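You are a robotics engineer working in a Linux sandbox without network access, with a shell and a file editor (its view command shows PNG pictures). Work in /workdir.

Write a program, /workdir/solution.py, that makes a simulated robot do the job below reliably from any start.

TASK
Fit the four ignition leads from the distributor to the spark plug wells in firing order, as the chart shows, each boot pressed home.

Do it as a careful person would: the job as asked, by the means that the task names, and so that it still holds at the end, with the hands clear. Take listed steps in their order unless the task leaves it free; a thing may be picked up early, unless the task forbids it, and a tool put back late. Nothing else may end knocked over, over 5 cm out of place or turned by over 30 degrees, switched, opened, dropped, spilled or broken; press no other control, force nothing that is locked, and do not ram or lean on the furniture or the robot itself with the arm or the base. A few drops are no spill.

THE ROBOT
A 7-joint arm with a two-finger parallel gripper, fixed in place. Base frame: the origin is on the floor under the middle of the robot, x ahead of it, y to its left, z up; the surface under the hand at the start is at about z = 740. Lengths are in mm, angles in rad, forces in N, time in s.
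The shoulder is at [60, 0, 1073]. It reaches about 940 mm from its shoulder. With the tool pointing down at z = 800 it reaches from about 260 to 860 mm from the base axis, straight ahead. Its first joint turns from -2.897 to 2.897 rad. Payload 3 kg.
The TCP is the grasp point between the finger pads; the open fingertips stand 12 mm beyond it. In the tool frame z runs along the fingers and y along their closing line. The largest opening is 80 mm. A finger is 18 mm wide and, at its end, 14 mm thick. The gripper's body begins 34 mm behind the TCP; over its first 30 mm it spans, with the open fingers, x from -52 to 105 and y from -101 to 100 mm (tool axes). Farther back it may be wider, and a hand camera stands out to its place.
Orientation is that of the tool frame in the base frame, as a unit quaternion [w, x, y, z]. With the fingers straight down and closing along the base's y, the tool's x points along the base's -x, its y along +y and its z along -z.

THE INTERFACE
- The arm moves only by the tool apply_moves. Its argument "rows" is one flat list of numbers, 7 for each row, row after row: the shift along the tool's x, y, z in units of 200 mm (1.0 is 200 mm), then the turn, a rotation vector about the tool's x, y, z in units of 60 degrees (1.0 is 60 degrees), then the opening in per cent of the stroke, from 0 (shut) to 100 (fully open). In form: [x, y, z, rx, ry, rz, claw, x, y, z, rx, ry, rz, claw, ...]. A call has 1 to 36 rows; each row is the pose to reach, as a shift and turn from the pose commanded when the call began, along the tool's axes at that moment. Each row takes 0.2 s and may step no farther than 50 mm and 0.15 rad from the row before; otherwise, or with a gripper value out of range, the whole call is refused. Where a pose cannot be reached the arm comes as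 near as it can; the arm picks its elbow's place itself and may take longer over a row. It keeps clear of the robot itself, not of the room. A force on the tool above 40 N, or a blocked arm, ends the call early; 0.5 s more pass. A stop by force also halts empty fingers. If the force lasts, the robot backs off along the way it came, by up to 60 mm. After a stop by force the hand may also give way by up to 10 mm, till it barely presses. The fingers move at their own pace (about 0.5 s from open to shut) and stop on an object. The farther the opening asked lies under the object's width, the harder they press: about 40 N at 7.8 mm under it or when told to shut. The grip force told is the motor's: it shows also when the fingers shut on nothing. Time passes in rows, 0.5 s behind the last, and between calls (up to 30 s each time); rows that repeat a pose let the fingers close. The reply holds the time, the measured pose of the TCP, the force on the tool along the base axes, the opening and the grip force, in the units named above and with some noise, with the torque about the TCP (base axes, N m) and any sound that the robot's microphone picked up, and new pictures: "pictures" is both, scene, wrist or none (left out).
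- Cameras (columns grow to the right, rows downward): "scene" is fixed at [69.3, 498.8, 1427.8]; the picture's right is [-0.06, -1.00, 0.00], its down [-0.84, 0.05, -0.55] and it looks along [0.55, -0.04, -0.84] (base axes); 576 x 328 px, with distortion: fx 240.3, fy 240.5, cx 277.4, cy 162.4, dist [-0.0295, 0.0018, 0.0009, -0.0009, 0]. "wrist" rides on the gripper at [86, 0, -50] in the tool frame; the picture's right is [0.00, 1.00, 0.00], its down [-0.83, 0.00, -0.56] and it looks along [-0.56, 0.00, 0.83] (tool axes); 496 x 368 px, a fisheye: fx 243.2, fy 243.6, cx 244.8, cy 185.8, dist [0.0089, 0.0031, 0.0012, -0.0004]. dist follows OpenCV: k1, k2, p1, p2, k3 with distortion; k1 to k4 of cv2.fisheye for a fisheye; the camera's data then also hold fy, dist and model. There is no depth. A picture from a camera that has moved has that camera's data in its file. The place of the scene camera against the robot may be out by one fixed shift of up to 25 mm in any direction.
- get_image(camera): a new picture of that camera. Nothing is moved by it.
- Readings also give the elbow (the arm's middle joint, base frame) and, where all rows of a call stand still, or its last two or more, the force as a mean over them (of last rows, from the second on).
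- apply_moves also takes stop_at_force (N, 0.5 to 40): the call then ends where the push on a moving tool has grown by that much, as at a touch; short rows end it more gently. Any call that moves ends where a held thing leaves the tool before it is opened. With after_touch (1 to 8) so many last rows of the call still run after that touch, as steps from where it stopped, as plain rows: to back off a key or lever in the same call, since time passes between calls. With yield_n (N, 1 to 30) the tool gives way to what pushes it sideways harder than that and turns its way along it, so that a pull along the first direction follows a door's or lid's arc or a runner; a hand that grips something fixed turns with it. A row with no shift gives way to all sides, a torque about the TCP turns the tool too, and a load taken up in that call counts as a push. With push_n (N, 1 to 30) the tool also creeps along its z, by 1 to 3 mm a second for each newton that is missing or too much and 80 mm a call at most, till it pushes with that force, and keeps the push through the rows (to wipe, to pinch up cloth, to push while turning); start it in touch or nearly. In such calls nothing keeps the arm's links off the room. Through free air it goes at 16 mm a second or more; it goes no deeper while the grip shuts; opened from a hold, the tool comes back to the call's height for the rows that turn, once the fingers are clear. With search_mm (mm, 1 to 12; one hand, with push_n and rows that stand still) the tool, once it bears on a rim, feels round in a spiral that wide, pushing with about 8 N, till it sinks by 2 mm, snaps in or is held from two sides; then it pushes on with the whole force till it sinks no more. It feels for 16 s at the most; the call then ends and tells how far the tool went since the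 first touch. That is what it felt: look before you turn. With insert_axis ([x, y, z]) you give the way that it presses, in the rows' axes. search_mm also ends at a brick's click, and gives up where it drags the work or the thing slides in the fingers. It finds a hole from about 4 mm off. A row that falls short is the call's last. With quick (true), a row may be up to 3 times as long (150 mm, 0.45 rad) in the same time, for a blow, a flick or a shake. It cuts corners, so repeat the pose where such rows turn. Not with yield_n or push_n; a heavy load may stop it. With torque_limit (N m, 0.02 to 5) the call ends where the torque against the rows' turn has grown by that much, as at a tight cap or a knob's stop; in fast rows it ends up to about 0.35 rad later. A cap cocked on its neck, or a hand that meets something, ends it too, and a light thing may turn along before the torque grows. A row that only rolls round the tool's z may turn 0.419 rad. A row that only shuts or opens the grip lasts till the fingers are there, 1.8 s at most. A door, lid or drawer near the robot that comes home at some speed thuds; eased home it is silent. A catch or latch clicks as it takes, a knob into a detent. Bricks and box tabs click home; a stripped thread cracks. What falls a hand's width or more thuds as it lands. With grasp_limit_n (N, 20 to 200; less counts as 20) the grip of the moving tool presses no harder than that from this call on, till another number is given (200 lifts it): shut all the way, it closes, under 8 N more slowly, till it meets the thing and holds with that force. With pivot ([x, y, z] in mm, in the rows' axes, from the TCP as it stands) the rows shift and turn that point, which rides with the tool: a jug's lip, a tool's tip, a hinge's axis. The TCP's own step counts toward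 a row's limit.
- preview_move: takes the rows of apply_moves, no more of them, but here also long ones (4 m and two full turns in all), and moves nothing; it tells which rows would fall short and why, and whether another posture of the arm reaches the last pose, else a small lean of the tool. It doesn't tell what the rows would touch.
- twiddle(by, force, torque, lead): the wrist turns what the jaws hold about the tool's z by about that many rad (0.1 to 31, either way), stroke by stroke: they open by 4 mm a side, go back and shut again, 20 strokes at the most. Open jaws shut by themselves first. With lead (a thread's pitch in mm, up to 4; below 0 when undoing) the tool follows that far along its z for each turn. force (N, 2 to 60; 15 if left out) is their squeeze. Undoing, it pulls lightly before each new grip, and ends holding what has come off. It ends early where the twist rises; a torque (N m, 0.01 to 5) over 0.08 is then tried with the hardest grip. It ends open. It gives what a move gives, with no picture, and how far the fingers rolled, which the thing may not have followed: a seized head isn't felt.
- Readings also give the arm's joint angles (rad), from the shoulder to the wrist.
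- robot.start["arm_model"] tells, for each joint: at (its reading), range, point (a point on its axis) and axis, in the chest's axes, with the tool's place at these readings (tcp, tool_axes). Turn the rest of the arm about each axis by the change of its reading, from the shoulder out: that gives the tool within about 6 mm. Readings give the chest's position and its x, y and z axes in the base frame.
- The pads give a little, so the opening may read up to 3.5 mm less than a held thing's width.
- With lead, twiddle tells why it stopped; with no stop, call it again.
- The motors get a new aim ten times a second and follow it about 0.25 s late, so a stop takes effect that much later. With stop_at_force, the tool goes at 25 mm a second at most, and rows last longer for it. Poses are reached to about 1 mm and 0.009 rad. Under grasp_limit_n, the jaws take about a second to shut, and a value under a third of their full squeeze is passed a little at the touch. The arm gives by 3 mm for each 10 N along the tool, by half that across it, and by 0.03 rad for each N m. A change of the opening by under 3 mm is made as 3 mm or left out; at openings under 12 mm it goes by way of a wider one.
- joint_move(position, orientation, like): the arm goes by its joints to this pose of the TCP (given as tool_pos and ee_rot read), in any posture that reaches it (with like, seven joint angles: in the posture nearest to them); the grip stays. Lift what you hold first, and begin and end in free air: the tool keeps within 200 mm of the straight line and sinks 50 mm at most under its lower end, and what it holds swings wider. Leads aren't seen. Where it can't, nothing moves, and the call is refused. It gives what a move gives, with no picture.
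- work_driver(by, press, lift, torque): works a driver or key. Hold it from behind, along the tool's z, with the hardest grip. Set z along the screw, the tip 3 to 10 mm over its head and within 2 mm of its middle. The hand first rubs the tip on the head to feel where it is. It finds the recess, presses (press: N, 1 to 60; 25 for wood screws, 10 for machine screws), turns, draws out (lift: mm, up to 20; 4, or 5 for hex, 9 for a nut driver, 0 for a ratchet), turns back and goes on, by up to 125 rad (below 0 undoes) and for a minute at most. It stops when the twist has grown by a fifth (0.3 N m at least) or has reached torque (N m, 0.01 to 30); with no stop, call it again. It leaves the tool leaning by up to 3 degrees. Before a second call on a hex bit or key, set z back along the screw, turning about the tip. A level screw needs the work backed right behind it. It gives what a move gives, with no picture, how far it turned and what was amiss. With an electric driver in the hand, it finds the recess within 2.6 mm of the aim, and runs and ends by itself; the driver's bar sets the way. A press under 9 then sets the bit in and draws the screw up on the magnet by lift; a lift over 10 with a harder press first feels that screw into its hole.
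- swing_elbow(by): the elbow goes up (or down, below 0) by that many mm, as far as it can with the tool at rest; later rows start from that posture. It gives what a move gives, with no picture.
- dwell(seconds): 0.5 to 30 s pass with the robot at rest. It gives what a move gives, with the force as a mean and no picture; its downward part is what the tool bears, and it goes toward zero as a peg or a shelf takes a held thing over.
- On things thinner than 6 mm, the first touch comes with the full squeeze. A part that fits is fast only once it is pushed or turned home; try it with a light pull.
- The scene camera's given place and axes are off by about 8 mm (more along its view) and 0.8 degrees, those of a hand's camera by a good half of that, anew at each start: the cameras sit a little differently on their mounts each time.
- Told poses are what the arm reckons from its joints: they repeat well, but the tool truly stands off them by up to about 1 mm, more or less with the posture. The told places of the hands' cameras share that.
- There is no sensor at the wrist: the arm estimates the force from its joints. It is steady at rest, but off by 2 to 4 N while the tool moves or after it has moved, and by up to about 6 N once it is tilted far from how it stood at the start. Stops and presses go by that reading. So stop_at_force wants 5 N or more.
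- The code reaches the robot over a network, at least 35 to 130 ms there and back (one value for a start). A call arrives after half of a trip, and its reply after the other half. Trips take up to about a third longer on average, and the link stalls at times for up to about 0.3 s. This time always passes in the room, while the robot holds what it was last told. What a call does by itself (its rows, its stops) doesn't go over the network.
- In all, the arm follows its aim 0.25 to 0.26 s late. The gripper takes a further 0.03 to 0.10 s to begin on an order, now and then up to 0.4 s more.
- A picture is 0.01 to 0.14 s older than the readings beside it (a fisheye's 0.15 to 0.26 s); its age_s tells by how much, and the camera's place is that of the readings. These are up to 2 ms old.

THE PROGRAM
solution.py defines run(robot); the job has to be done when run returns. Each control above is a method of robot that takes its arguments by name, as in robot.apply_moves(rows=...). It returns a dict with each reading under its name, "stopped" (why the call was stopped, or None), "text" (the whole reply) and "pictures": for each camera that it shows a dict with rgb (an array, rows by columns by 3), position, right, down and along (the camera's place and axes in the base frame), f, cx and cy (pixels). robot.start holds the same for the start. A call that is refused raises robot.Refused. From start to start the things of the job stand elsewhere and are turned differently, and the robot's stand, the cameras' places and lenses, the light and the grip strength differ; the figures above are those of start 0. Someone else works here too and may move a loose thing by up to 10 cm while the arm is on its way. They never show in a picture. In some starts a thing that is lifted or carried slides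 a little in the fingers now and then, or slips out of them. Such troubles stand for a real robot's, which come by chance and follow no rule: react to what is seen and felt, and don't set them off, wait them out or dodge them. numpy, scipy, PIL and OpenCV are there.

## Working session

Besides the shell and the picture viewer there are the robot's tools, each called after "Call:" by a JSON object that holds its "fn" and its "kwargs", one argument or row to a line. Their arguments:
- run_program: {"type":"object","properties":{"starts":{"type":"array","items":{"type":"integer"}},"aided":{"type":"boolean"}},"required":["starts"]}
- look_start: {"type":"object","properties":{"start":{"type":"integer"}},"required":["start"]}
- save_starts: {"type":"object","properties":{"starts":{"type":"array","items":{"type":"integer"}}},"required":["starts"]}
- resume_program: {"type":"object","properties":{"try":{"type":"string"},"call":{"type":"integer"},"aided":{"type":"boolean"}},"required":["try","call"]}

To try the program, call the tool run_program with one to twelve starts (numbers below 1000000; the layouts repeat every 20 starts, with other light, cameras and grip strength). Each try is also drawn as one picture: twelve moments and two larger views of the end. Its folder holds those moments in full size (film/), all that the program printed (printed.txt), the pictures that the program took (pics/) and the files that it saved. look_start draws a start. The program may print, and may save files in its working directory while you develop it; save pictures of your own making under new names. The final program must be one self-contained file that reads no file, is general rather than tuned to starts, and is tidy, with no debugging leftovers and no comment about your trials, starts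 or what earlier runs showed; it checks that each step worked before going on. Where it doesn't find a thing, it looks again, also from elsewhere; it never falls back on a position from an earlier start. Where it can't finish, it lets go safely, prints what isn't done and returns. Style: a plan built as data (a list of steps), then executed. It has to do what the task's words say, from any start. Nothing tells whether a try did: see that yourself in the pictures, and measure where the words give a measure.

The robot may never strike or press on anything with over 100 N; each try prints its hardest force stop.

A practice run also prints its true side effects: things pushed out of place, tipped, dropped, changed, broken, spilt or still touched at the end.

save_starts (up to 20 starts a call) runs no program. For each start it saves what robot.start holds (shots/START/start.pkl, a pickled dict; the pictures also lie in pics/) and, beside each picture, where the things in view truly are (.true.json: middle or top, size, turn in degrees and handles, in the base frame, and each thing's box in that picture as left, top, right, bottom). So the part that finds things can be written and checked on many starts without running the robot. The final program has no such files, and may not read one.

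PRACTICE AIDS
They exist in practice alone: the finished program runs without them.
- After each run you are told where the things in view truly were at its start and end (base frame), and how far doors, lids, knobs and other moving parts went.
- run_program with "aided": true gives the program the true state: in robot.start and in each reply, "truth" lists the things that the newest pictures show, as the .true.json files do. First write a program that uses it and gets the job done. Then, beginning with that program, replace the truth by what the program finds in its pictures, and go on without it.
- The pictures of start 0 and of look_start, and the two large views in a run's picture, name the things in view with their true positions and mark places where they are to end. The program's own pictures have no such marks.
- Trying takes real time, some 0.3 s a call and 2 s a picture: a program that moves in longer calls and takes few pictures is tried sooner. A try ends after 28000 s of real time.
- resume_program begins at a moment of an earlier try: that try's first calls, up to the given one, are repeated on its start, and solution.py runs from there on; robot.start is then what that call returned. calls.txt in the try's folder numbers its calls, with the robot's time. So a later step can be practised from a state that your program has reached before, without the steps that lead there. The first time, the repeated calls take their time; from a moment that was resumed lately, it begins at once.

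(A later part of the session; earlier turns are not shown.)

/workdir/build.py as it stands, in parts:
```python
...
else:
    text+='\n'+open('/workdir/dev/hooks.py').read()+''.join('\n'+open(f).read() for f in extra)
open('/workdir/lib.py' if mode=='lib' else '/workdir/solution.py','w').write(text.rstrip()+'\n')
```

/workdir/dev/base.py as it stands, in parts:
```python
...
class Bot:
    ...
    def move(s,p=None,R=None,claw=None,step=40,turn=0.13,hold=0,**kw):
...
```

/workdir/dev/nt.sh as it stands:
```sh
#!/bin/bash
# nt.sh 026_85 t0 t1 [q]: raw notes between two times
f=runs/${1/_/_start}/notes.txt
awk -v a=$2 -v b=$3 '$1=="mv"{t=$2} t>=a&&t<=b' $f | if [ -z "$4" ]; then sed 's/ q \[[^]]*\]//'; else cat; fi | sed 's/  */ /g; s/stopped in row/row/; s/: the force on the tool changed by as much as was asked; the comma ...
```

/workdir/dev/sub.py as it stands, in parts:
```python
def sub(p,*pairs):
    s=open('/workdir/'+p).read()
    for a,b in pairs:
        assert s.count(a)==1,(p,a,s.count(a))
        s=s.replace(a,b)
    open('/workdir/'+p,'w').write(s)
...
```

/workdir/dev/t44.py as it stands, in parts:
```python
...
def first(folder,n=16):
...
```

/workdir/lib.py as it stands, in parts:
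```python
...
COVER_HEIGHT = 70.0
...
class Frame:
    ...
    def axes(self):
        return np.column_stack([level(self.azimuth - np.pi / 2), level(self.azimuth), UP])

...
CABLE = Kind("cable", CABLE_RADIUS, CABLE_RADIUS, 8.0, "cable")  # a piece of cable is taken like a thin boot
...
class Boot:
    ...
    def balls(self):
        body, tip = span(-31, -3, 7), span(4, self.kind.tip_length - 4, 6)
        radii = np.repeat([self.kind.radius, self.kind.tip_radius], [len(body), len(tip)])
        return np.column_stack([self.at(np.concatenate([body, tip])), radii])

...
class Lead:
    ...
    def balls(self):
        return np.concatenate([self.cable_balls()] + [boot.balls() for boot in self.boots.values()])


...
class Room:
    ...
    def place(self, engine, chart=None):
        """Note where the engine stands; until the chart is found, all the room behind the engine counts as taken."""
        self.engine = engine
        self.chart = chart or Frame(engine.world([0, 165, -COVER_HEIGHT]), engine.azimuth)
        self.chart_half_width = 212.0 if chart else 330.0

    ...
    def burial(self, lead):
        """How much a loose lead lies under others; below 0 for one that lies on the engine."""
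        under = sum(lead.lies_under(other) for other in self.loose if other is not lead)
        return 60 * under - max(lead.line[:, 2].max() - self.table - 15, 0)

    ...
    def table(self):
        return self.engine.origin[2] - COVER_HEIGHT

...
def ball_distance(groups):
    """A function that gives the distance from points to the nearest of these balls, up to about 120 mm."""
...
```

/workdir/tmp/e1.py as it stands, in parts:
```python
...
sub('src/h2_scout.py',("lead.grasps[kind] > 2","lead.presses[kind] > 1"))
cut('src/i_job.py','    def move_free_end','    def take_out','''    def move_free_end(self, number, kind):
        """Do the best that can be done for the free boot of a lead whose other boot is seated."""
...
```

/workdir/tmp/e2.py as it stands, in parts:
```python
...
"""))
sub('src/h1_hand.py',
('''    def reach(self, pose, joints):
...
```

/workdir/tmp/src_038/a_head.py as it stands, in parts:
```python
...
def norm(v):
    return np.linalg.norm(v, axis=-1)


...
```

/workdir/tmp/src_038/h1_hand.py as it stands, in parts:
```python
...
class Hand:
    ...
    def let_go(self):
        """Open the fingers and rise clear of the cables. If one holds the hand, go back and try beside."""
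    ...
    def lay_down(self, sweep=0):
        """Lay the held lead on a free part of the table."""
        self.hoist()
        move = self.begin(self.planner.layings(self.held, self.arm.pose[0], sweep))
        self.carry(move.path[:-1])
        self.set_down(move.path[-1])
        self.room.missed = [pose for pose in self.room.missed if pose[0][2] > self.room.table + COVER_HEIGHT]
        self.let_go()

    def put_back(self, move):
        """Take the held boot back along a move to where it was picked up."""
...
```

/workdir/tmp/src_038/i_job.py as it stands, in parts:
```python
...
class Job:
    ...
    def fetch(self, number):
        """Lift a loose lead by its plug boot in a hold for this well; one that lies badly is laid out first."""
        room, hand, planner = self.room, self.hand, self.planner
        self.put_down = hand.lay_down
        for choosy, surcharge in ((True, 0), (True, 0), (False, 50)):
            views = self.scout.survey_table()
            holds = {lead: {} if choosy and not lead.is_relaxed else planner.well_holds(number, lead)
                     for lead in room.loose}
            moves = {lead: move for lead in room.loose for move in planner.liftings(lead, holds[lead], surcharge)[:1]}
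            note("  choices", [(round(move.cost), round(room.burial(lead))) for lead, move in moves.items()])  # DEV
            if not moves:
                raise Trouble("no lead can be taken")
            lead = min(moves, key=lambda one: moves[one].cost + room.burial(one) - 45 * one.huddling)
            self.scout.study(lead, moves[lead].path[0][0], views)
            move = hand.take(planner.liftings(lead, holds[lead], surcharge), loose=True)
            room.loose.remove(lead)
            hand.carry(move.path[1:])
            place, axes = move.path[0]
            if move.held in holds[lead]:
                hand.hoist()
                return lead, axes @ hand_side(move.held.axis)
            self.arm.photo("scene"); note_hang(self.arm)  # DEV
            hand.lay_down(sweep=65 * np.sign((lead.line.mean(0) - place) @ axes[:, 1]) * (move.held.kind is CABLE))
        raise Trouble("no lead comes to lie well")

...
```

```bash
cd /workdir && python dev/s.py 038 211 231 212 232 204 224 200 209 | cut -c1-700
```

```text
== 211 All four leads are fitted. 
1P@31 c4a45 c3a45 d1 p2 p-1 SNAG | 1D@158 f c5a50 d1 p1 
2P@245 c49a-90 c30a-90 c4a45 c12a45 d1 p0 | 2D@443 f T103/R3 c3a50 !boot is not home yet | 2D.1@524 f T92/R6 c11a40 !boot is not home yet | 2D.2@601 f c84a-75 d2 p-1 SNAG 
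3P@723 c47a-140 c29a-140 c22a-70 c23a-70 d4 p-0 prev prev prev | 3D@942 f T128/R20 c20a50 prev prev SNAG prev prev prev prev !boot is not home yet | 3D.1@1034 f(100,43,2) c56a50 d6 p0 
4P@1168 c49a90 c6a90 c4a45 c24a45 refu refu d4 p0 | 4D@1377 f c13a50 d1 p0 | check @1499 | stand @1515
== 231 All four leads are fitted. 
1P@32 c4a45 c3a45 d6 p0 | 1D@163 f c5a50 d4 p0 
2P@266 c50a90 c31a90 c4a45 c12a45 refu d5 p-0 | 2D@483 f T97/R3 c3a50 !boot is not home yet | 2D.1@569 f c85a-60 d4 p0 
3P@688 c49a90 c6a90 c4a45 c13a45 d8 p-0 | 3D@892 f T112/R21 c21a-75 !boot is not home yet | 3D.1@974 f T148/R23 c29a40 !boot is not home yet | 3D.2@1074 f T159/R43 c159a-75 d4 p0 
4P@1212 c96a-110 c20a-110 c82a90 c6a90 c6a45 c20a45 d5 p-0 | 4D@1516 f c42a-75 d7 p4 p-0 | check @1665 | stand @1683
== 212 All four leads are fitted. 
1P@32 c14a-70 c6a-70 d2 p-0 | 1D@139 f c6a50 d4 p0 
2P@240 c18a-70 ready0.48 c18a-70 d4 p0 | 2D@348 f T95/R2 c2a50 !boot is not home yet | 2D.1@428 f c90a-60 d4 p-0 
3P@549 c18a-70 ready0.57 c23a-70 d4 p9 p-1 | 3D@668 f c80a40 d1 p1 prev prev prev 
4P@783 c39a90 c7a90 c9a40 c21a40 d2 p-0 | 4D@964 f c22a50 d24 !boot found no way in | 4D.1@1167 f(-30,-1,11) T98/R54 c100a50 d4 d1 d3 p2 p-1 | check @1322 | stand @1336
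== 232 All four leads are fitted. 
1P@32 c14a-70 c6a-70 d1 p0 | 1D@136 f c6a50 d1 p-1 
2P@229 c18a-70 ready0.55 c19a-70 d1 p0 | 2D@331 f c85a-75 d4 p-1 SNAG 
3P@468 c18a-70 c23a-70 d2 p0 | 3D@578 f c76a40 d8 p0 prev prev 
4P@721 c39a90 c7a90 c9a40 c23a40 refu refu d1 p0 | 4D@914 f c30a40 d1 p5 F40 p5 p2 p-2 p-3 !boot is not home yet | 4D.1@1077 c1a50 p2 p1 p1 p3 F42 p2 SNAG prev | check @1189 | stand @1205
== 204 All four leads are fitted. 
1P@33 c12a-70 c44a-70 d1 p0 | 1D@139 f c8a50 d1 p0 
2P@240 c21a-70 ready0.54 c22a-70 d1 p-1 | 2D@338 f T91/R3 c3a50 !boot is not home yet | 2D.1@418 f c80a-60 d1 p0 
3P@526 c22a-70 c29a-70 d7 p0 | 3D@662 f c88a40 helderr3 d1 p0 
4P@768 c40a110 c9a110 c10a40 c21a40 refu refu refu d4 p0 | 4D@1009 f c26a40 d4 p-0 | check @1139 | stand @1154
== 224 All four leads are fitted. 
1P@34 c12a-70 c44a-70 d1 p-1 | 1D@140 f c8a50 d1 p0 
2P@233 c21a-70 ready0.57 c21a-70 d1 p7 p-2 | 2D@338 f c79a40 helderr5 d1 p5 p0 
3P@455 c39a90 c17a90 c22a-70 ready0.57 c28a-70 d6 p0 | 3D@662 f T158/R20 c20a-75 !boot is not home yet | 3D.1@749 f c69a50 !something is in fingers' way SNAG | 3D.2@832 f T111/R10 c15a50 !boot is not home yet | 3D.3@919 f c70a-40 !fingers did not close on distributor boot alone | 3D.4@991 f(84,-84,-27) f(84,-83,-27) c22a50 d1 p0 
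4P@1112 c40a110 c9a110 c7a45 c21a45 refu refu refu d1 p0 p-4 | 4D@1348 f c54a40 d1 p0 | check @1460 | stand @1475
== 200 All four leads are fitted. 
1P@31 c40a90 c9a90 c5a45 c6a45 d2 p1 p-3 | 1D@250 f c5a50 d1 p0 
2P@344 c5a45 c15a45 prev c22a45 d2 p1 p-4 | 2D@463 f freeerr3 c18a50 d1 p1 
3P@575 c4a45 c7a45 d4 p0 | 3D@694 f freeerr3 c7a50 helderr3 d4 p-0 
4P@809 c39a90 c2a90 c39a90 c1a90 c9a40 c46a40 prev c51a40 prev !arm has no way to do it c15a40 | 4P.1@1068 c90a-70 c4a-70 c41a110 ready0.59 c6a110 c4a45 c94a45 d1 p6 p-4 | 4D@1365 f freeerr4 c78a-50 POP !arm was stopped: stopped in row 9: force on tool | 4D.1@1458 f(-52,127,35) f f(-181,-12,-9) f c37a-75 d1 p1 | check @1605 f f f c28a-75 d1 p7 p-1 !a boot had come loose | check .1@1776 | stand @1792
== 209 All four leads are fitted. 
1P@32 c39a90 c20a90 c5a45 c8a45 d4 p-0 | 1D@259 f c8a40 d1 p-1 
2P@359 c6a45 c16a45 d6 p3 p-2 | 2D@497 f c18a50 d1 p-1 
3P@613 c4a45 c6a45 d2 p-1 | 3D@728 f c8a50 d4 p2 p-3 
4P@853 c39a90 c4a90 c12a-70 ready0.56 c21a-70 helderr6 d5 p11 p11 p-2 | 4D@1077 f freeerr10 T113/R15 c15a50 !boot is not home yet | 4D.1@1159 f c16a50 d4 p-0 | check @1286 | stand @1303
```

```bash
cd /workdir && sed -n 1,175p src/d_leads.py
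```

```text
# ---------------------------------------------------------------- finding the leads

BOOT_BACK = 34.0  # from a boot's shoulder back to where the cable leaves it
CABLE_RADIUS = 3.5
CABLE_LENGTH = 344.0
TRACE_STEP = 8.0
LEAST_SUPPORT = 0.12


@dataclass(frozen=True)
class Kind:
    name: str
    radius: float
    tip_radius: float
    tip_length: float
    tip_colour: str


PLUG = Kind("plug boot", 9.5, 6.0, 28.0, "rubber")
PIN = Kind("distributor boot", 8.0, 3.25, 15.0, "brass")
CABLE = Kind("cable", CABLE_RADIUS, CABLE_RADIUS, 8.0, "cable")  # a piece of cable is taken like a thin boot


def other_kind(kind):
    return PIN if kind is PLUG else PLUG


@dataclass(eq=False)
class Boot:
    """A boot by the middle of its shoulder and the direction of its tip."""
    kind: Kind
    shoulder: np.ndarray
    axis: np.ndarray

    def at(self, along):
        return self.shoulder + np.multiply.outer(along, self.axis)

    @property
    def tip(self):
        return self.at(self.kind.tip_length)

    @property
    def tail(self):
        return self.at(-BOOT_BACK)

    @property
    def row(self):
        return np.concatenate([self.at(-12), self.axis])

    def balls(self):
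        body, tip = span(-31, -3, 7), span(4, self.kind.tip_length - 4, 6)
        radii = np.repeat([self.kind.radius, self.kind.tip_radius], [len(body), len(tip)])
        return np.column_stack([self.at(np.concatenate([body, tip])), radii])

    def corners(self):
        """Points round the body, for masking it."""
        ring = level(span(0, 330, 30) * DEG)[:, :2] @ across(self.axis)
        rings = (0, self.kind.radius), (8 - BOOT_BACK, self.kind.radius), (2 - BOOT_BACK, CABLE_RADIUS)
        return np.concatenate([self.at(along) + radius * ring for along, radius in rings])

    def overlaps(self, other):
        return norm(self.balls()[:, None, :3] - other.balls()[:, :3]).min() <= 7

    def raised(self, height):
        return Boot(self.kind, self.shoulder + height * UP, self.axis)

    def into(self, pose):
        return Boot(self.kind, (self.shoulder - pose[0]) @ pose[1], self.axis @ pose[1])

    def out_of(self, pose):
        return Boot(self.kind, pose[0] + pose[1] @ self.shoulder, pose[1] @ self.axis)


@dataclass(eq=False)
class Lead:
    """A lead's boots by their kind, as far as they were seen, and its cable's centre line from the first of them."""
    boots: dict
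    line: np.ndarray = None
    votes: np.ndarray = None  # how clearly the cable shows on each step of that line
    grasps: Counter = field(default_factory=Counter)  # how often each part was taken on the engine to move it
    presses: Counter = field(default_factory=Counter)  # and how often to press it once more

    @property
    def support(self):
        """How well the line follows a cable from boot to boot, without gaps or kinks."""
        kinks = np.sum(np.diff(self.line, 2, axis=0) ** 2) / TRACE_STEP ** 2
        gap = sum(norm(end - boot.tail) for end, boot in zip(self.line[[0, -1]], self.boots.values()))
        return (self.votes.mean() + self.votes.min()) / 2 - kinks / 15 - gap / 100

    @property
    def side(self):
        """1 if the cable runs off to the left of the plug boot, seen from its tip and from above, else -1."""
        plug = self.boots.get(PLUG) or self.boots[PIN]
        return 1 if np.cross(plug.axis, plug.shoulder - self.line[-4:].mean(0))[2] > 0 else -1

    @property
    def is_relaxed(self):
        """Whether the lead lies in the shape in which it will hang, with its boots side by side."""
        if len(self.boots) < 2:
            return False
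        plug, pin = self.boots[PLUG], self.boots[PIN]
        outward, gap = self.side * unit(np.cross(plug.axis, UP)), pin.tail - plug.tail
        splay = np.arctan2(pin.axis @ outward, pin.axis @ plug.axis)
        return gap @ outward > 20 and -33 < gap @ plug.axis < 18 and -15 * DEG < splay < 36 * DEG

    @property
    def huddling(self):
        """How surely (0 to 1) the boots will hang close together: they do if the loop bends toward the plug boot."""
        return ramp(self.side * self.bulk()[1], 0.15, 0) if self.is_relaxed else 0

    def bulk(self, up=UP):
        """Where the cable lies from the plug boot: along its axis, across it, and toward a hand that comes from up."""
        axis = self.boots[PLUG].axis
        sideways = unit(np.cross(axis, up))
        return np.array([axis, sideways, np.cross(sideways, axis)]) @ unit(self.line.mean(0) - self.line[0])

    def cable_pieces(self, steps, way):
        """The clearly seen pieces of cable so many steps from the line's start (way 1) or end (-1), facing it."""
        line, votes = self.line[::way], self.votes[::way]
        return [Boot(CABLE, line[step], unit(line[step] - line[step + 4]))
                for step in steps if votes[step:step + 4].mean() > 0.55]

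    def lies_under(self, other):
        """Whether the other lead crosses over this one."""
        apart = other.balls()[:, None] - self.balls()
        crossing = norm(apart[..., :2]) < 6
        return crossing.any() and apart[crossing, 2].mean() > 0

    def cable_balls(self):
        points = np.concatenate([self.line, (self.line[1:] + self.line[:-1]) / 2])
        return np.column_stack([points, np.full(len(points), CABLE_RADIUS)])

    def balls(self):
        return np.concatenate([self.cable_balls()] + [boot.balls() for boot in self.boots.values()])


def boot_of(kind, row):
    return Boot(kind, row[:3] + 12 * unit(row[3:]), unit(row[3:]))


def standing_at(kind, spot):
    """A boot that stands upright on its tip."""
    return Boot(kind, spot + kind.tip_length * UP, -UP)


def arch(first, second):
    """The likely line of the cable between two boots that stand upright."""
    angles, chord = span(0, 180, 4)[:, None] * DEG, second.tail - first.tail
    height = np.sqrt(max(CABLE_LENGTH ** 2 - 1.2 * norm(chord) ** 2, 0)) / 2.15
    return first.tail + chord * (1 - np.cos(angles)) / 2 + height * np.sin(angles) * UP


def box_distance(points, low, high):
    beyond = np.maximum(np.array(low) - points, points - np.array(high))
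    return norm(np.maximum(beyond, 0)) + np.minimum(beyond.max(-1), 0)


def solid_gap(local):
    """The distance from points in the engine frame to the valve cover or the table."""
    return np.minimum(box_distance(local, (-158, -45, -80), (158, 45, 0)), local[..., 2] + COVER_HEIGHT)


def directions(count):
    """Unit vectors spread evenly over the sphere."""
    height = 1 - (2 * np.arange(count) + 1) / count
    return np.sqrt(1 - height ** 2)[:, None] * level(2.39996 * np.arange(count)) + height[:, None] * UP


class Sight:
    """Several views of the room as it stands, and what they show together."""

    def __init__(self, views, engine):
        self.views, self.engine = views, engine
```

```bash
cd /workdir && for s in 038_start200 038_start207 037_start180 037_start187; do echo $s; grep -E "^ *(choices|loose|STEP seat.*plug)" runs/$s/notes.txt | sed 's/  */ /g' | tr '\n' ';' | sed 's/STEP/\n/g' | cut -c1-500; echo; done; dev/nt.sh 038_200 1060 1460 | grep -v "^ *mv\|try \|wall \|pic \|found" | cut -c1-200
```

```text
038_start200

 seat the first lead's plug boot 0 31.10; loose ['pd-1', 'pd-1', 'pd-1', 'pd-1']; choices [(40, -86), (4, 0), (6, 0), (5, 0)]; loose ['pd-1', 'pd-1', 'pd-1', 'pd-1']; choices [(6, 0), (5, 0), (6, 0), (39, -1)];
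 seat the second lead's plug boot 0 344.90; loose ['pd-1', 'pd-1', 'pd-1']; choices [(5, 0), (39, -6), (5, -1)];
 seat the third lead's plug boot 0 575.10; loose ['pd-1', 'pd-1']; choices [(4, 0), (39, -12)];
 seat the fourth lead's plug boot 0 809.70; loose ['pd-1']; choices [(39, -5)]; loose ['pd-1']; choices [(39, -1)]; loose ['pd-1']; choices [(9, -2)];
 seat the fourth lead's plug boot 1 1068.50; loose ['pd1']; choices [(87, -11)]; loose ['pd-1']; choices [(39, -9)]; loose ['pd1']; choices [(4, -2)];

038_start207

 seat the first lead's plug boot 0 62.50; loose ['pd-1', 'pd-1', 'pd-1', 'pd-1']; choices [(39, -94), (39, 0), (5, 0), (12, -1)]; loose ['pd-1', 'pd-1', 'pd-1', 'pd-1']; choices [(39, 0), (5, 0), (13, 0), (39, -79)]; loose ['pd-1', 'pd-1', 'pd-1', 'pd-1']; choices [(89, 0), (6, 0), (4, -54), (13, 0)];
 seat the second lead's plug boot 0 518.40; loose ['pd-1', 'pd-1', 'pd-1']; choices [(5, 0), (39, 0), (29, 0)];
 seat the third lead's plug boot 0 759.30; loose ['pd-1', 'pd-1']; choices [(39, 0), (20, 0)];
 seat the fourth lead's plug boot 0 994.30; loose ['pd-1']; choices [(39, 0)]; loose ['pd-1']; choices [(11, 0)];

037_start180

 seat the first lead's plug boot 0 30.60; loose ['pd-1', 'pd-1', 'pd-1', 'pd-1']; choices [(40, -90), (5, 0), (6, 0), (6, 0)]; loose ['pd-1', 'pd-1', 'pd-1', 'pd-1']; choices [(6, 0), (6, 0), (39, 0), (6, 0)];
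 seat the second lead's plug boot 0 361.10; loose ['pd-1', 'pd-1', 'pd-1']; choices [(5, 0), (5, 0), (39, -5)];
 seat the third lead's plug boot 0 596.10; loose ['pd-1', 'pd-1']; choices [(4, 0), (39, 0)];
 seat the fourth lead's plug boot 0 823.00; loose ['pd-1']; choices [(39, -6)]; loose ['pd-1']; choices [(39, -2)]; loose ['pd-1']; choices [(9, 0)];

037_start187

 seat the first lead's plug boot 0 30.40; loose ['pd-1', 'pd-1', 'pd-1', 'pd-1']; choices [(39, -94), (39, 0), (6, 0), (12, -2)]; loose ['pd-1', 'pd-1', 'pd-1', 'pd-1']; choices [(8, -40), (39, 0), (13, 0), (6, 0)];
 seat the second lead's plug boot 0 390.90; loose ['pd-1', 'pd-1', 'pd-1']; choices [(5, 0), (39, 0), (33, 0)];
 seat the third lead's plug boot 0 617.80; loose ['pd-1', 'pd-1']; choices [(39, 0), (19, 0)];
 seat the third lead's plug boot 1 811.40; loose ['pd-1', 'pd-1']; choices [(39, 0), (4, 0)];
 seat the fourth lead's plug boot 0 1041.90; loose ['pd-1']; choices [(39, 0)]; loose ['pd-1']; choices [(12, 0)];

STEP seat the fourth lead's plug boot 1 1068.50
 pairs [(29, np.float64(0.63))]
 loose ['pd1']
 choices [(87, -11)]
 truth study est-true [ 0.37 -1.6 1.44] tilt 90.00 90 yaw 2.00
 move cost 89.96 alpha -70 [-14.4 0. 15.9] [-408, -67, -51] h-119 t[7, -2] -> [-408, -67, 305] h-119 t[0, 0]
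 hang ahead/left/up [ 50.8 2.7 -141.8] tilt 69
 move cost 4.31 alpha -70 [-14.6 0. 15.7] [-178, -159, 490] h-136 t[0, 0] -> [-313, -86, -56] h-136 t[0, -20]
 pairs [(36, np.float64(0.61))]
 loose ['pd-1']
 choices [(39, -9)]
 truth study est-true [ 0.85 -1.31 1.3 ] tilt 82.07 82 yaw -152.00
 move cost 40.58 alpha 110 [20.4 0. 0.4] [-241, -183, -50] h82 t[8, -28] -> [-241, -183, 305] h82 t[0, 0]
 ready 0.59
 hang ahead/left/up [ 41.3 -7.9 -283.4] tilt 41
 move cost 5.51 alpha 110 [20.7 0. 0.2] [-214, -189, 490] h44 t[0, 0] -> [-313, -86, -52] h44 t[0, -20]
 pairs [(59, np.float64(0.7))]
 loose ['pd1']
 choices [(4, -2)]
 truth study est-true [ 0.84 -1.32 1.27] tilt 82.75 83 yaw 159.00
 move cost 3.65 alpha 45 [ 8.3 0. 18.6] [-309, -87, -50] h34 t[0, 38] -> [-309, -87, 305] h34 t[0, 0]
 ready 0.83
 move cost 93.67 alpha 45 [ 8.9 0. 18.7] [-39, -93, 490] h15 t[0, 0] -> [-39, -7, 20] h15 t[0, -45]
 landing [-88. -16. 0.]
 truth held est-true [ 0.63 -1.76 -0.77] tilt 0.25 1 yaw 104.00
 press [ 0.53 -0.61 5.83] 6 [ 1. -1.1 -1.8]
 press [ 0.56 -0.38 -4.12] 7 [ 3.8 -6.7 19.3]
STEP seat the fourth lead's distributor boot 0 1365.80
 free [np.float64(0.71), np.float64(0.2), np.float64(0.17)] [-94. 13. 3.] True
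 truth free est-true [ 0.25 -1.58 3.31] tilt 17.55 16 yaw 113.00
 options 429 44.64 494 0.00
 NB costs 78.11 inf
 move cost 78.11 alpha -50 [-13.3 0. 13.7] [-103, 5, 35] h100 t[11, 65] -> [22, 139, 45] h-45 t[0, 50]
 TROUBLE the arm was stopped: row 9 touch now lies on the row's line, as far along as the tool got
STEP seat the fourth lead's distributor boot 1 1458.90
```

```bash
cd /workdir && python - <<'E'
import sys; sys.path.insert(0,'/workdir/dev')
from sub import *
sub('src/i_job.py',
('''        """Lift a loose lead by its plug boot in a hold for this well; one that lies badly is laid out first."""
''','''        """Lift a loose lead by its plug boot in a hold for this well; one that lies badly is laid out first.

        Awkward leads are used up early, while there is most room on the engine.
        """
'''),
("""        self.put_down = hand.lay_down
        for choosy""","""        self.put_down, laid = hand.lay_down, np.zeros(3)
        for choosy"""),
("""            lead = min(moves, key=lambda one: moves[one].cost + room.burial(one) - 45 * one.huddling)
""","""            awkward = {lead: max(lead.huddling, ball_distance([lead.balls()])(laid) < 15) for lead in moves}
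            lead = min(moves, key=lambda one: moves[one].cost + room.burial(one) - 45 * awkward[one])
"""),
("""            hand.lay_down(sweep=65 * np.sign((lead.line.mean(0) - place) @ axes[:, 1]) * (move.held.kind is CABLE))
""","""            sweep = 65 * np.sign((lead.line.mean(0) - place) @ axes[:, 1]) if move.held.kind is CABLE else 0
            laid = hand.lay_down(sweep)
"""))
sub('src/h1_hand.py',
('''        """Lay the held lead on a free part of the table."""''','''        """Lay the held lead on a free part of the table; gives that place."""'''),
("""self.room.table + COVER_HEIGHT]
        self.let_go()
""","""self.room.table + COVER_HEIGHT]
        self.let_go()
        return move.path[-1][0]
"""))
E
python build.py lib; python build.py dev; cp -r src tmp/src_039; python - <<'E'
import sys; sys.path.insert(0,'/workdir')
from lib import *
print(ball_distance([np.array([[500,0,750,3.]])])(np.zeros(3)), ball_distance([np.array([[500,0,750,3.]])])(np.array([500,5,750.])))
E
```

```text
0.0 2.0
```

```bash
cd /workdir && python - <<'E'
import sys; sys.path.insert(0,'/workdir/dev')
from sub import *
sub('src/i_job.py',
("hand.lay_down, np.zeros(3)","hand.lay_down, []"),
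("""{lead: max(lead.huddling, ball_distance([lead.balls()])(laid) < 15) for lead in moves}""","""{lead: any(map(lead.lies_at, laid)) or lead.huddling for lead in moves}"""),
("laid = hand.lay_down(sweep)","laid.append(hand.lay_down(sweep))"))
sub('src/d_leads.py',
("""    def lies_under(self, other):""","""    def lies_at(self, place):
        return norm(self.balls()[:, :3] - place).min() < 20

    def lies_under(self, other):"""))
E
python build.py lib; python build.py dev; rm -r tmp/src_039; cp -r src tmp/src_039
```

```text
(no output)
```

Call:
{"fn": "run_program", "kwargs": {
  "starts": [220,240,260,227,247,215,218,219],
  "aided": true
}}

```text
start 220: the program ran to its end; ended at 1165 s after 474 calls; force stops 0; side effects: none; picture: runs/039_start220/film.png
truly, at the start (base frame, mm): ignition lead middle [193.0, 645.0, 744.0]; spark plug boot middle [80.0, 620.0, 749.0], turned -66.0 degrees; distributor boot middle [105.0, 581.0, 748.0], turned -67.0 degrees; ignition lead middle [165.0, 548.0, 744.0]; spark plug boot middle [55.0, 512.0, 749.0], turned -60.0 degrees; distributor boot middle [83.0, 475.0, 748.0], turned -60.0 degrees; ignition lead middle [439.0, 231.0, 789.0]; spark plug boot middle [376.0, 167.0, 750.0], turned -38.0 degrees; distributor boot middle [416.0, 143.0, 748.0], turned -38.0 degrees; ignition lead middle [591.0, 43.0, 744.0]; spark plug boot middle [476.0, 47.0, 749.0], turned -81.0 degrees; distributor boot middle [490.0, 3.0, 748.0], turned -81.0 degrees
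truly, at the end (base frame, mm): ignition lead middle [373.0, 391.0, 932.0]; spark plug boot middle [379.0, 335.0, 813.0], turned -29.0 degrees; distributor boot middle [405.0, 448.0, 846.0], turned 53.0 degrees; ignition lead middle [378.0, 435.0, 929.0]; spark plug boot middle [321.0, 393.0, 813.0], turned -56.0 degrees; distributor boot middle [462.0, 448.0, 846.0], turned 26.0 degrees; ignition lead middle [347.0, 435.0, 881.0]; spark plug boot middle [263.0, 451.0, 813.0], turned -91.0 degrees; distributor boot middle [433.0, 420.0, 846.0], turned -69.0 degrees; ignition lead middle [428.0, 368.0, 925.0]; spark plug boot middle [437.0, 277.0, 813.0], turned 111.0 degrees; distributor boot middle [433.0, 476.0, 846.0], turned 101.0 degrees
seat the first lead's distributor boot: the fingers did not close on the distributor boot alone
All four leads are fitted.

start 240: the program ran to its end; ended at 1273 s after 519 calls; force stops 0; side effects: none; picture: runs/039_start240/film.png
truly, at the start (base frame, mm): ignition lead middle [193.0, 645.0, 744.0]; spark plug boot middle [80.0, 620.0, 749.0], turned -66.0 degrees; distributor boot middle [105.0, 581.0, 748.0], turned -67.0 degrees; ignition lead middle [165.0, 548.0, 744.0]; spark plug boot middle [55.0, 512.0, 749.0], turned -60.0 degrees; distributor boot middle [83.0, 475.0, 748.0], turned -60.0 degrees; ignition lead middle [439.0, 231.0, 789.0]; spark plug boot middle [376.0, 167.0, 750.0], turned -38.0 degrees; distributor boot middle [416.0, 143.0, 748.0], turned -38.0 degrees; ignition lead middle [591.0, 43.0, 744.0]; spark plug boot middle [476.0, 47.0, 749.0], turned -81.0 degrees; distributor boot middle [490.0, 3.0, 748.0], turned -81.0 degrees
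truly, at the end (base frame, mm): ignition lead middle [379.0, 427.0, 932.0]; spark plug boot middle [321.0, 393.0, 813.0], turned -39.0 degrees; distributor boot middle [462.0, 448.0, 846.0], turned 87.0 degrees; ignition lead middle [428.0, 368.0, 925.0]; spark plug boot middle [437.0, 277.0, 813.0], turned 107.0 degrees; distributor boot middle [433.0, 476.0, 846.0], turned 103.0 degrees; ignition lead middle [342.0, 466.0, 913.0]; spark plug boot middle [263.0, 451.0, 813.0], turned -136.0 degrees; distributor boot middle [433.0, 419.0, 846.0], turned -38.0 degrees; ignition lead middle [392.0, 384.0, 935.0]; spark plug boot middle [379.0, 335.0, 813.0], turned -30.0 degrees; distributor boot middle [405.0, 448.0, 846.0], turned 132.0 degrees
All four leads are fitted.

start 260: the program ran to its end; ended at 1638 s after 686 calls; force stops 0; side effects: none; picture: runs/039_start260/film.png
truly, at the start (base frame, mm): ignition lead middle [193.0, 645.0, 744.0]; spark plug boot middle [80.0, 620.0, 749.0], turned -66.0 degrees; distributor boot middle [105.0, 581.0, 748.0], turned -67.0 degrees; ignition lead middle [165.0, 548.0, 744.0]; spark plug boot middle [55.0, 512.0, 749.0], turned -60.0 degrees; distributor boot middle [83.0, 475.0, 748.0], turned -60.0 degrees; ignition lead middle [439.0, 231.0, 789.0]; spark plug boot middle [376.0, 167.0, 750.0], turned -38.0 degrees; distributor boot middle [416.0, 143.0, 748.0], turned -38.0 degrees; ignition lead middle [591.0, 43.0, 744.0]; spark plug boot middle [476.0, 47.0, 749.0], turned -81.0 degrees; distributor boot middle [490.0, 3.0, 748.0], turned -81.0 degrees
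truly, at the end (base frame, mm): ignition lead middle [375.0, 391.0, 932.0]; spark plug boot middle [379.0, 335.0, 813.0], turned -29.0 degrees; distributor boot middle [405.0, 447.0, 846.0], turned 53.0 degrees; ignition lead middle [431.0, 368.0, 925.0]; spark plug boot middle [437.0, 277.0, 813.0], turned 111.0 degrees; distributor boot middle [433.0, 476.0, 846.0], turned 109.0 degrees; ignition lead middle [339.0, 400.0, 857.0]; spark plug boot middle [263.0, 451.0, 813.0], turned -85.0 degrees; distributor boot middle [433.0, 419.0, 846.0], turned -46.0 degrees; ignition lead middle [381.0, 431.0, 932.0]; spark plug boot middle [321.0, 393.0, 813.0], turned -49.0 degrees; distributor boot middle [462.0, 447.0, 846.0], turned 69.0 degrees
seat the first lead's distributor boot: the fingers did not close on the distributor boot alone
seat the first lead's distributor boot: the boot is not home yet
seat the fourth lead's plug boot: the boot is not home yet
seat the fourth lead's plug boot: the boot is not home yet
All four leads are fitted.

start 227: the program ran to its end; ended at 1386 s after 571 calls; force stops 0; side effects: none; picture: runs/039_start227/film.png
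truly, at the start (base frame, mm): ignition lead middle [176.0, 742.0, 744.0]; spark plug boot middle [87.0, 668.0, 749.0], turned -39.0 degrees; distributor boot middle [127.0, 644.0, 748.0], turned -39.0 degrees; ignition lead middle [209.0, 456.0, 790.0]; spark plug boot middle [119.0, 433.0, 750.0], turned -56.0 degrees; distributor boot middle [150.0, 398.0, 748.0], turned -58.0 degrees; ignition lead middle [484.0, 199.0, 744.0]; spark plug boot middle [400.0, 116.0, 749.0], turned -20.0 degrees; distributor boot middle [445.0, 107.0, 748.0], turned -20.0 degrees; ignition lead middle [677.0, 119.0, 744.0]; spark plug boot middle [567.0, 84.0, 749.0], turned -61.0 degrees; distributor boot middle [595.0, 47.0, 748.0], turned -61.0 degrees
truly, at the end (base frame, mm): ignition lead middle [430.0, 369.0, 925.0]; spark plug boot middle [437.0, 277.0, 813.0], turned 111.0 degrees; distributor boot middle [434.0, 476.0, 846.0], turned 103.0 degrees; ignition lead middle [346.0, 390.0, 864.0]; spark plug boot middle [263.0, 451.0, 813.0], turned 20.0 degrees; distributor boot middle [433.0, 419.0, 846.0], turned -5.0 degrees; ignition lead middle [387.0, 439.0, 929.0]; spark plug boot middle [321.0, 393.0, 813.0], turned -66.0 degrees; distributor boot middle [462.0, 447.0, 846.0], turned 52.0 degrees; ignition lead middle [378.0, 390.0, 934.0]; spark plug boot middle [379.0, 335.0, 813.0], turned -28.0 degrees; distributor boot middle [405.0, 447.0, 846.0], turned 66.0 degrees
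seat the fourth lead's plug boot: the boot is not home yet
All four leads are fitted.

start 247: the program ran to its end; ended at 1576 s after 724 calls; force stops 20, the hardest at 68 N; side effects: ht lead a is still touched; ht lead d is still touched; picture: runs/039_start247/film.png
truly, at the start (base frame, mm): ignition lead middle [176.0, 742.0, 744.0]; spark plug boot middle [87.0, 668.0, 749.0], turned -39.0 degrees; distributor boot middle [127.0, 644.0, 748.0], turned -39.0 degrees; ignition lead middle [209.0, 456.0, 790.0]; spark plug boot middle [119.0, 433.0, 750.0], turned -56.0 degrees; distributor boot middle [150.0, 398.0, 748.0], turned -58.0 degrees; ignition lead middle [484.0, 199.0, 744.0]; spark plug boot middle [400.0, 116.0, 749.0], turned -20.0 degrees; distributor boot middle [445.0, 107.0, 748.0], turned -20.0 degrees; ignition lead middle [677.0, 119.0, 744.0]; spark plug boot middle [567.0, 84.0, 749.0], turned -61.0 degrees; distributor boot middle [595.0, 47.0, 748.0], turned -61.0 degrees
truly, at the end (base frame, mm): ignition lead middle [442.0, 361.0, 925.0]; spark plug boot middle [437.0, 278.0, 816.0], turned 100.0 degrees; distributor boot middle [433.0, 475.0, 847.0], turned 105.0 degrees; ignition lead middle [337.0, 391.0, 851.0]; spark plug boot middle [263.0, 451.0, 813.0], turned 8.0 degrees; distributor boot middle [433.0, 419.0, 846.0], turned -36.0 degrees; ignition lead middle [359.0, 348.0, 922.0]; spark plug boot middle [321.0, 393.0, 813.0], turned -66.0 degrees; distributor boot middle [363.0, 374.0, 834.0], turned -60.0 degrees; ignition lead middle [355.0, 391.0, 918.0]; spark plug boot middle [379.0, 335.0, 813.0], turned -29.0 degrees; distributor boot middle [405.0, 448.0, 846.0], turned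 64.0 degrees; firing order chart middle [503.0, 631.0, 873.0], turned -39.0 degrees
he tool passed its limit at 59 N (the readings are from after the stop); the commanded pose is now the measured one
seat the fourth lead's distributor boot: the arm was stopped: the force on the tool passed its limit at 58 N (the readings are from after the stop); the commanded pose is now the measured one
seat the fourth lead's distributor boot: the arm was stopped: the force on the tool passed its limit at 58 N (the readings are from after the stop); the commanded pose is now the measured one
seat the fourth lead's distributor boot: the arm was stopped: the force on the tool passed its limit at 47 N (the readings are from after the stop); the commanded pose is now the measured one
seat the fourth lead's distributor boot: the arm was stopped: the force on the tool passed its limit at 50 N (the readings are from after the stop); the commanded pose is now the measured one
seat the fourth lead's distributor boot: the arm was stopped: the force on the tool passed its limit at 59 N (the readings are from after the stop); the commanded pose is now the measured one
seat the fourth lead's distributor boot: the arm was stopped: the force on the tool passed its limit at 49 N (the readings are from after the stop); the commanded pose is now the measured one
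seat the fourth lead's distributor boot: the arm was stopped: the force on the tool passed its limit at 56 N (the readings are from after the stop); the commanded pose is now the measured one
seat the fourth lead's distributor boot: the arm was stopped: the force on the tool passed its limit at 56 N (the readings are from after the stop); the commanded pose is now the measured one
seat the fourth lead's distributor boot: the arm was stopped: the force on the tool passed its limit at 51 N (the readings are from after the stop); the commanded pose is now the measured one
seat the fourth lead's distributor boot: the arm was stopped: the force on the tool passed its limit at 52 N (the readings are from after the stop); the commanded pose is now the measured one
seat the fourth lead's distributor boot: the arm was stopped: the force on the tool passed its limit at 49 N (the readings are from after the stop); the commanded pose is now the measured one
seat the fourth lead's distributor boot: the arm was stopped: the force on the tool passed its limit at 54 N (the readings are from after the stop); the commanded pose is now the measured one
Not done: seat the fourth lead's distributor boot; check all boots; stand clear

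start 215: the program ran to its end; ended at 992 s after 408 calls; force stops 0; side effects: none; picture: runs/039_start215/film.png
truly, at the start (base frame, mm): ignition lead middle [228.0, 745.0, 744.0]; spark plug boot middle [153.0, 658.0, 749.0], turned -29.0 degrees; distributor boot middle [196.0, 641.0, 748.0], turned -30.0 degrees; ignition lead middle [194.0, 562.0, 744.0]; spark plug boot middle [94.0, 506.0, 749.0], turned -49.0 degrees; distributor boot middle [129.0, 475.0, 748.0], turned -49.0 degrees; ignition lead middle [615.0, 174.0, 744.0]; spark plug boot middle [500.0, 165.0, 749.0], turned -74.0 degrees; distributor boot middle [519.0, 123.0, 748.0], turned -74.0 degrees; ignition lead middle [716.0, 172.0, 747.0]; spark plug boot middle [601.0, 160.0, 750.0], turned -74.0 degrees; distributor boot middle [621.0, 119.0, 748.0], turned -73.0 degrees
truly, at the end (base frame, mm): ignition lead middle [414.0, 430.0, 932.0]; spark plug boot middle [414.0, 371.0, 813.0], turned -69.0 degrees; distributor boot middle [440.0, 483.0, 846.0], turned 46.0 degrees; ignition lead middle [376.0, 475.0, 931.0]; spark plug boot middle [299.0, 486.0, 813.0], turned -30.0 degrees; distributor boot middle [469.0, 455.0, 846.0], turned 15.0 degrees; ignition lead middle [414.0, 462.0, 931.0]; spark plug boot middle [356.0, 429.0, 813.0], turned -38.0 degrees; distributor boot middle [498.0, 483.0, 846.0], turned 43.0 degrees; ignition lead middle [464.0, 403.0, 925.0]; spark plug boot middle [472.0, 313.0, 813.0], turned 112.0 degrees; distributor boot middle [469.0, 511.0, 846.0], turned 102.0 degrees
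All four leads are fitted.

start 218: the program ran to its end; ended at 1081 s after 458 calls; force stops 0; side effects: none; picture: runs/039_start218/film.png
truly, at the start (base frame, mm): ignition lead middle [161.0, 723.0, 744.0]; spark plug boot middle [59.0, 669.0, 749.0], turned -51.0 degrees; distributor boot middle [93.0, 637.0, 748.0], turned -51.0 degrees; ignition lead middle [228.0, 694.0, 744.0]; spark plug boot middle [139.0, 621.0, 749.0], turned -39.0 degrees; distributor boot middle [179.0, 597.0, 748.0], turned -39.0 degrees; ignition lead middle [493.0, 286.0, 744.0]; spark plug boot middle [380.0, 265.0, 749.0], turned -45.0 degrees; distributor boot middle [417.0, 237.0, 748.0], turned -45.0 degrees; ignition lead middle [721.0, 201.0, 744.0]; spark plug boot middle [620.0, 144.0, 749.0], turned -49.0 degrees; distributor boot middle [655.0, 114.0, 748.0], turned -49.0 degrees
truly, at the end (base frame, mm): ignition lead middle [428.0, 493.0, 936.0]; spark plug boot middle [414.0, 441.0, 813.0], turned -55.0 degrees; distributor boot middle [441.0, 554.0, 846.0], turned 165.0 degrees; ignition lead middle [459.0, 476.0, 925.0]; spark plug boot middle [472.0, 383.0, 814.0], turned 83.0 degrees; distributor boot middle [469.0, 582.0, 846.0], turned 62.0 degrees; ignition lead middle [430.0, 543.0, 922.0]; spark plug boot middle [356.0, 499.0, 813.0], turned -34.0 degrees; distributor boot middle [497.0, 553.0, 846.0], turned 48.0 degrees; ignition lead middle [377.0, 553.0, 931.0]; spark plug boot middle [299.0, 557.0, 813.0], turned -30.0 degrees; distributor boot middle [468.0, 525.0, 846.0], turned 16.0 degrees
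All four leads are fitted.

start 219: the program ran to its end; ended at 1764 s after 744 calls; force stops 1, the hardest at 40 N; side effects: none; picture: runs/039_start219/film.png
truly, at the start (base frame, mm): ignition lead middle [155.0, 754.0, 744.0]; spark plug boot middle [40.0, 749.0, 749.0], turned -76.0 degrees; distributor boot middle [57.0, 706.0, 748.0], turned -76.0 degrees; ignition lead middle [212.0, 684.0, 744.0]; spark plug boot middle [105.0, 662.0, 749.0], turned -76.0 degrees; distributor boot middle [122.0, 619.0, 748.0], turned -76.0 degrees; ignition lead middle [486.0, 297.0, 750.0]; spark plug boot middle [380.0, 278.0, 753.0], turned 92.0 degrees; distributor boot middle [395.0, 241.0, 748.0], turned 127.0 degrees; ignition lead middle [535.0, 262.0, 746.0]; spark plug boot middle [496.0, 152.0, 749.0], turned -8.0 degrees; distributor boot middle [553.0, 155.0, 748.0], turned -6.0 degrees
truly, at the end (base frame, mm): ignition lead middle [341.0, 498.0, 933.0]; spark plug boot middle [344.0, 441.0, 813.0], turned -48.0 degrees; distributor boot middle [370.0, 553.0, 846.0], turned 63.0 degrees; ignition lead middle [299.0, 556.0, 928.0]; spark plug boot middle [228.0, 557.0, 813.0], turned -29.0 degrees; distributor boot middle [398.0, 525.0, 846.0], turned -10.0 degrees; ignition lead middle [380.0, 481.0, 917.0]; spark plug boot middle [402.0, 384.0, 813.0], turned 82.0 degrees; distributor boot middle [398.0, 582.0, 846.0], turned 139.0 degrees; ignition lead middle [342.0, 542.0, 929.0]; spark plug boot middle [286.0, 499.0, 813.0], turned -53.0 degrees; distributor boot middle [426.0, 554.0, 846.0], turned 10.0 degrees
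seat the third lead's distributor boot: the boot is not home yet
seat the third lead's distributor boot: the boot is not home yet
All four leads are fitted.
```

```bash
cd /workdir && python dev/s.py 039 247 | cut -c1-900; python dev/s.py 039 220 240 260 227 219 | cut -c1-520
```

```text
== 247 Not done: seat the fourth lead's distributor boot; check all boots; stand clear 
1P@29 c39a90 c9a90 studyerr4 c8a45 c6a45 helderr4 d7 p7 p-1 | 1D@278 f c14a40 d4 p0 
2P@392 c5a45 c15a45 prev c21a45 d4 p-0 | 2D@516 f c15a50 d1 p1 
3P@633 c19a-70 c14a-70 d6 p-0 | 3D@753 f c10a50 d4 p-0 
4P@867 c39a90 c8a90 c12a-70 c30a-70 d2 p5 p-2 | 4D@1080 f freeerr21 T163/R36 c36a50 prev c37a50 !boot is not home yet | 4D.1@1198 f(-31,39,2) f(-31,39,2) T108/R43 c108a40 !something is in fingers' way | 4D.2@1300 f(-33,38,3) T144/R42 c144a40 !something is in fingers' way | 4D.3@1388 f(-32,38,2) T184/R44 c45a50 SNAG SNAG SNAG SNAG SNAG SNAG SNAG SNAG SNAG SNAG !boot is not home yet | 4D.4@1545 F68 !arm was stopped: force on tool passed its limit  | 4D.5@1546 F51 !arm was stopped: force on tool passed its limit  | 4D.6@1548 F50 !arm was stopped: force on tool passed its limit  | 4D.7@1549 F50 !arm was stopped: force on tool passed its limit  | 4D.8@1550 F60 !arm was stopped: force on tool passed its limit  | 4D.9@1553 F64 !arm was stopped: force on tool passed its limit  | 4D.10@1554 F60 !arm was stopped: force on tool passed its limit  | 4D.11@1556 F59 !arm was stopped: force on tool pass
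== 220 All four leads are fitted. 
1P@30 c40a90 c9a90 c4a40 c24a40 d5 p5 p-2 prev | 1D@267 f(-121,-79,-68) f(-122,-79,-70) c62a-60 !fingers did not close on distributor boot alone THUD | 1D.1@351 f f(-189,-153,-70) c39a-75 d1 p-0 
2P@492 c5a45 c15a45 prev c21a45 d4 p-0 | 2D@614 f c14a50 d1 p0 
3P@722 c4a45 c6a45 d4 p-0 | 3D@833 f c9a50 d1 p-1 
4P@937 c12a-70 c24a-70 d4 p-0 | 4D@1039 f c15a50 d1 p1 | check @1145 | stand @1160
== 240 All four leads are fitted. 
1P@31 c40a90 c9a90 c39a90 c2a90 c12a-70 c14a-70 d6 p6 p-3 THUD | 1D@384 f(-116,-42,2) f(-116,-42,2) c16a50 d1 p-0 
2P@508 c4a45 c15a45 prev c21a45 d1 p0 | 2D@622 f c31a40 d4 p-0 
3P@758 c4a45 c6a45 d4 p7 p-2 | 3D@889 f c6a50 helderr3 d1 p3 p1 
4P@999 c6a40 c23a40 d1 p1 | 4D@1102 f c20a50 d5 p-0 | check @1245 | stand @1268
== 260 All four leads are fitted. 
1P@34 c40a110 prev c42a90 c9a90 c4a40 c23a40 d7 p0 prev | 1D@279 f f(-143,-77,-69) c42a-60 !fingers did not close on distributor boot alone | 1D.1@380 f(-154,-78,-68) T140/R14 c14a40 !boot is not home yet | 1D.2@477 f c14a50 d4 p0 
2P@600 c5a45 c15a45 prev c21a45 refu refu refu refu d4 p-0 | 2D@739 f c14a50 d1 p-1 
3P@853 c4a45 c6a45 d1 p0 | 3D@967 f c8a50 d1 p1 
4P@1075 c12a-70 c40a-70 d6 p5 p4 p5 p3 p4 !boot is not home yet | 4P.1@1228 f c71a-75 p5 p5 p5 p3 p4 !boot is not home yet | 4P.2@1351 f c59a-75 p5 p5 p5 p4 p-1 | 4D@1484 f(10,-40,1) c18a50 d1 p-0 | check @1609 | stand @1633
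== 227 All four leads are fitted. 
1P@33 c39a90 c10a90 c12a45 c6a45 d5 p-0 | 1D@285 f c35a40 d1 p0 
2P@400 c5a45 c15a45 prev c21a45 d1 p0 | 2D@518 f c15a50 d1 p-1 
3P@639 c19a-70 c11a-70 d4 p-0 | 3D@759 f c9a50 d1 p0 
4P@867 c39a90 c7a90 c12a-70 c26a-70 d1 p5 p4 p4 p2 p3 !boot is not home yet | 4P.1@1112 f freeerr13 c72a-40 p5 p5 p2 p1 p1 | 4D@1233 f c17a50 d1 p-1 | check @1358 | stand @1381
== 219 All four leads are fitted. 
1P@32 c21a-70 c21a-70 d4 p7 p-1 | 1D@161 f c17a40 d4 p0 prev 
2P@267 c15a-70 c15a-70 d6 p0 | 2D@383 f c28a50 d2 p-0 prev prev prev prev 
3P@503 c85a-90 c16a-90 c39a90 c7a90 c4a45 c6a45 d2 p-0 | 3D@813 f f T237/R105 c5a50 POP c18a50 !boot is not home yet | 3D.1@947 c45a90 c9a90 c40a-70 c7a-70 c17a40 c50a40 d1 p9 p7 F40 p5 p2 p1 SNAG !boot is not home yet | 3D.2@1300 f(182,-44,5) f(183,-43,5) c40a50 d2 p-0 
4P@1427 c92a90 c3a90 c12a-70 c16a-70 d2 p7 p-1 | 4D@1633 f c17a60 d2 p0 | check @1744 | stand @1759
```

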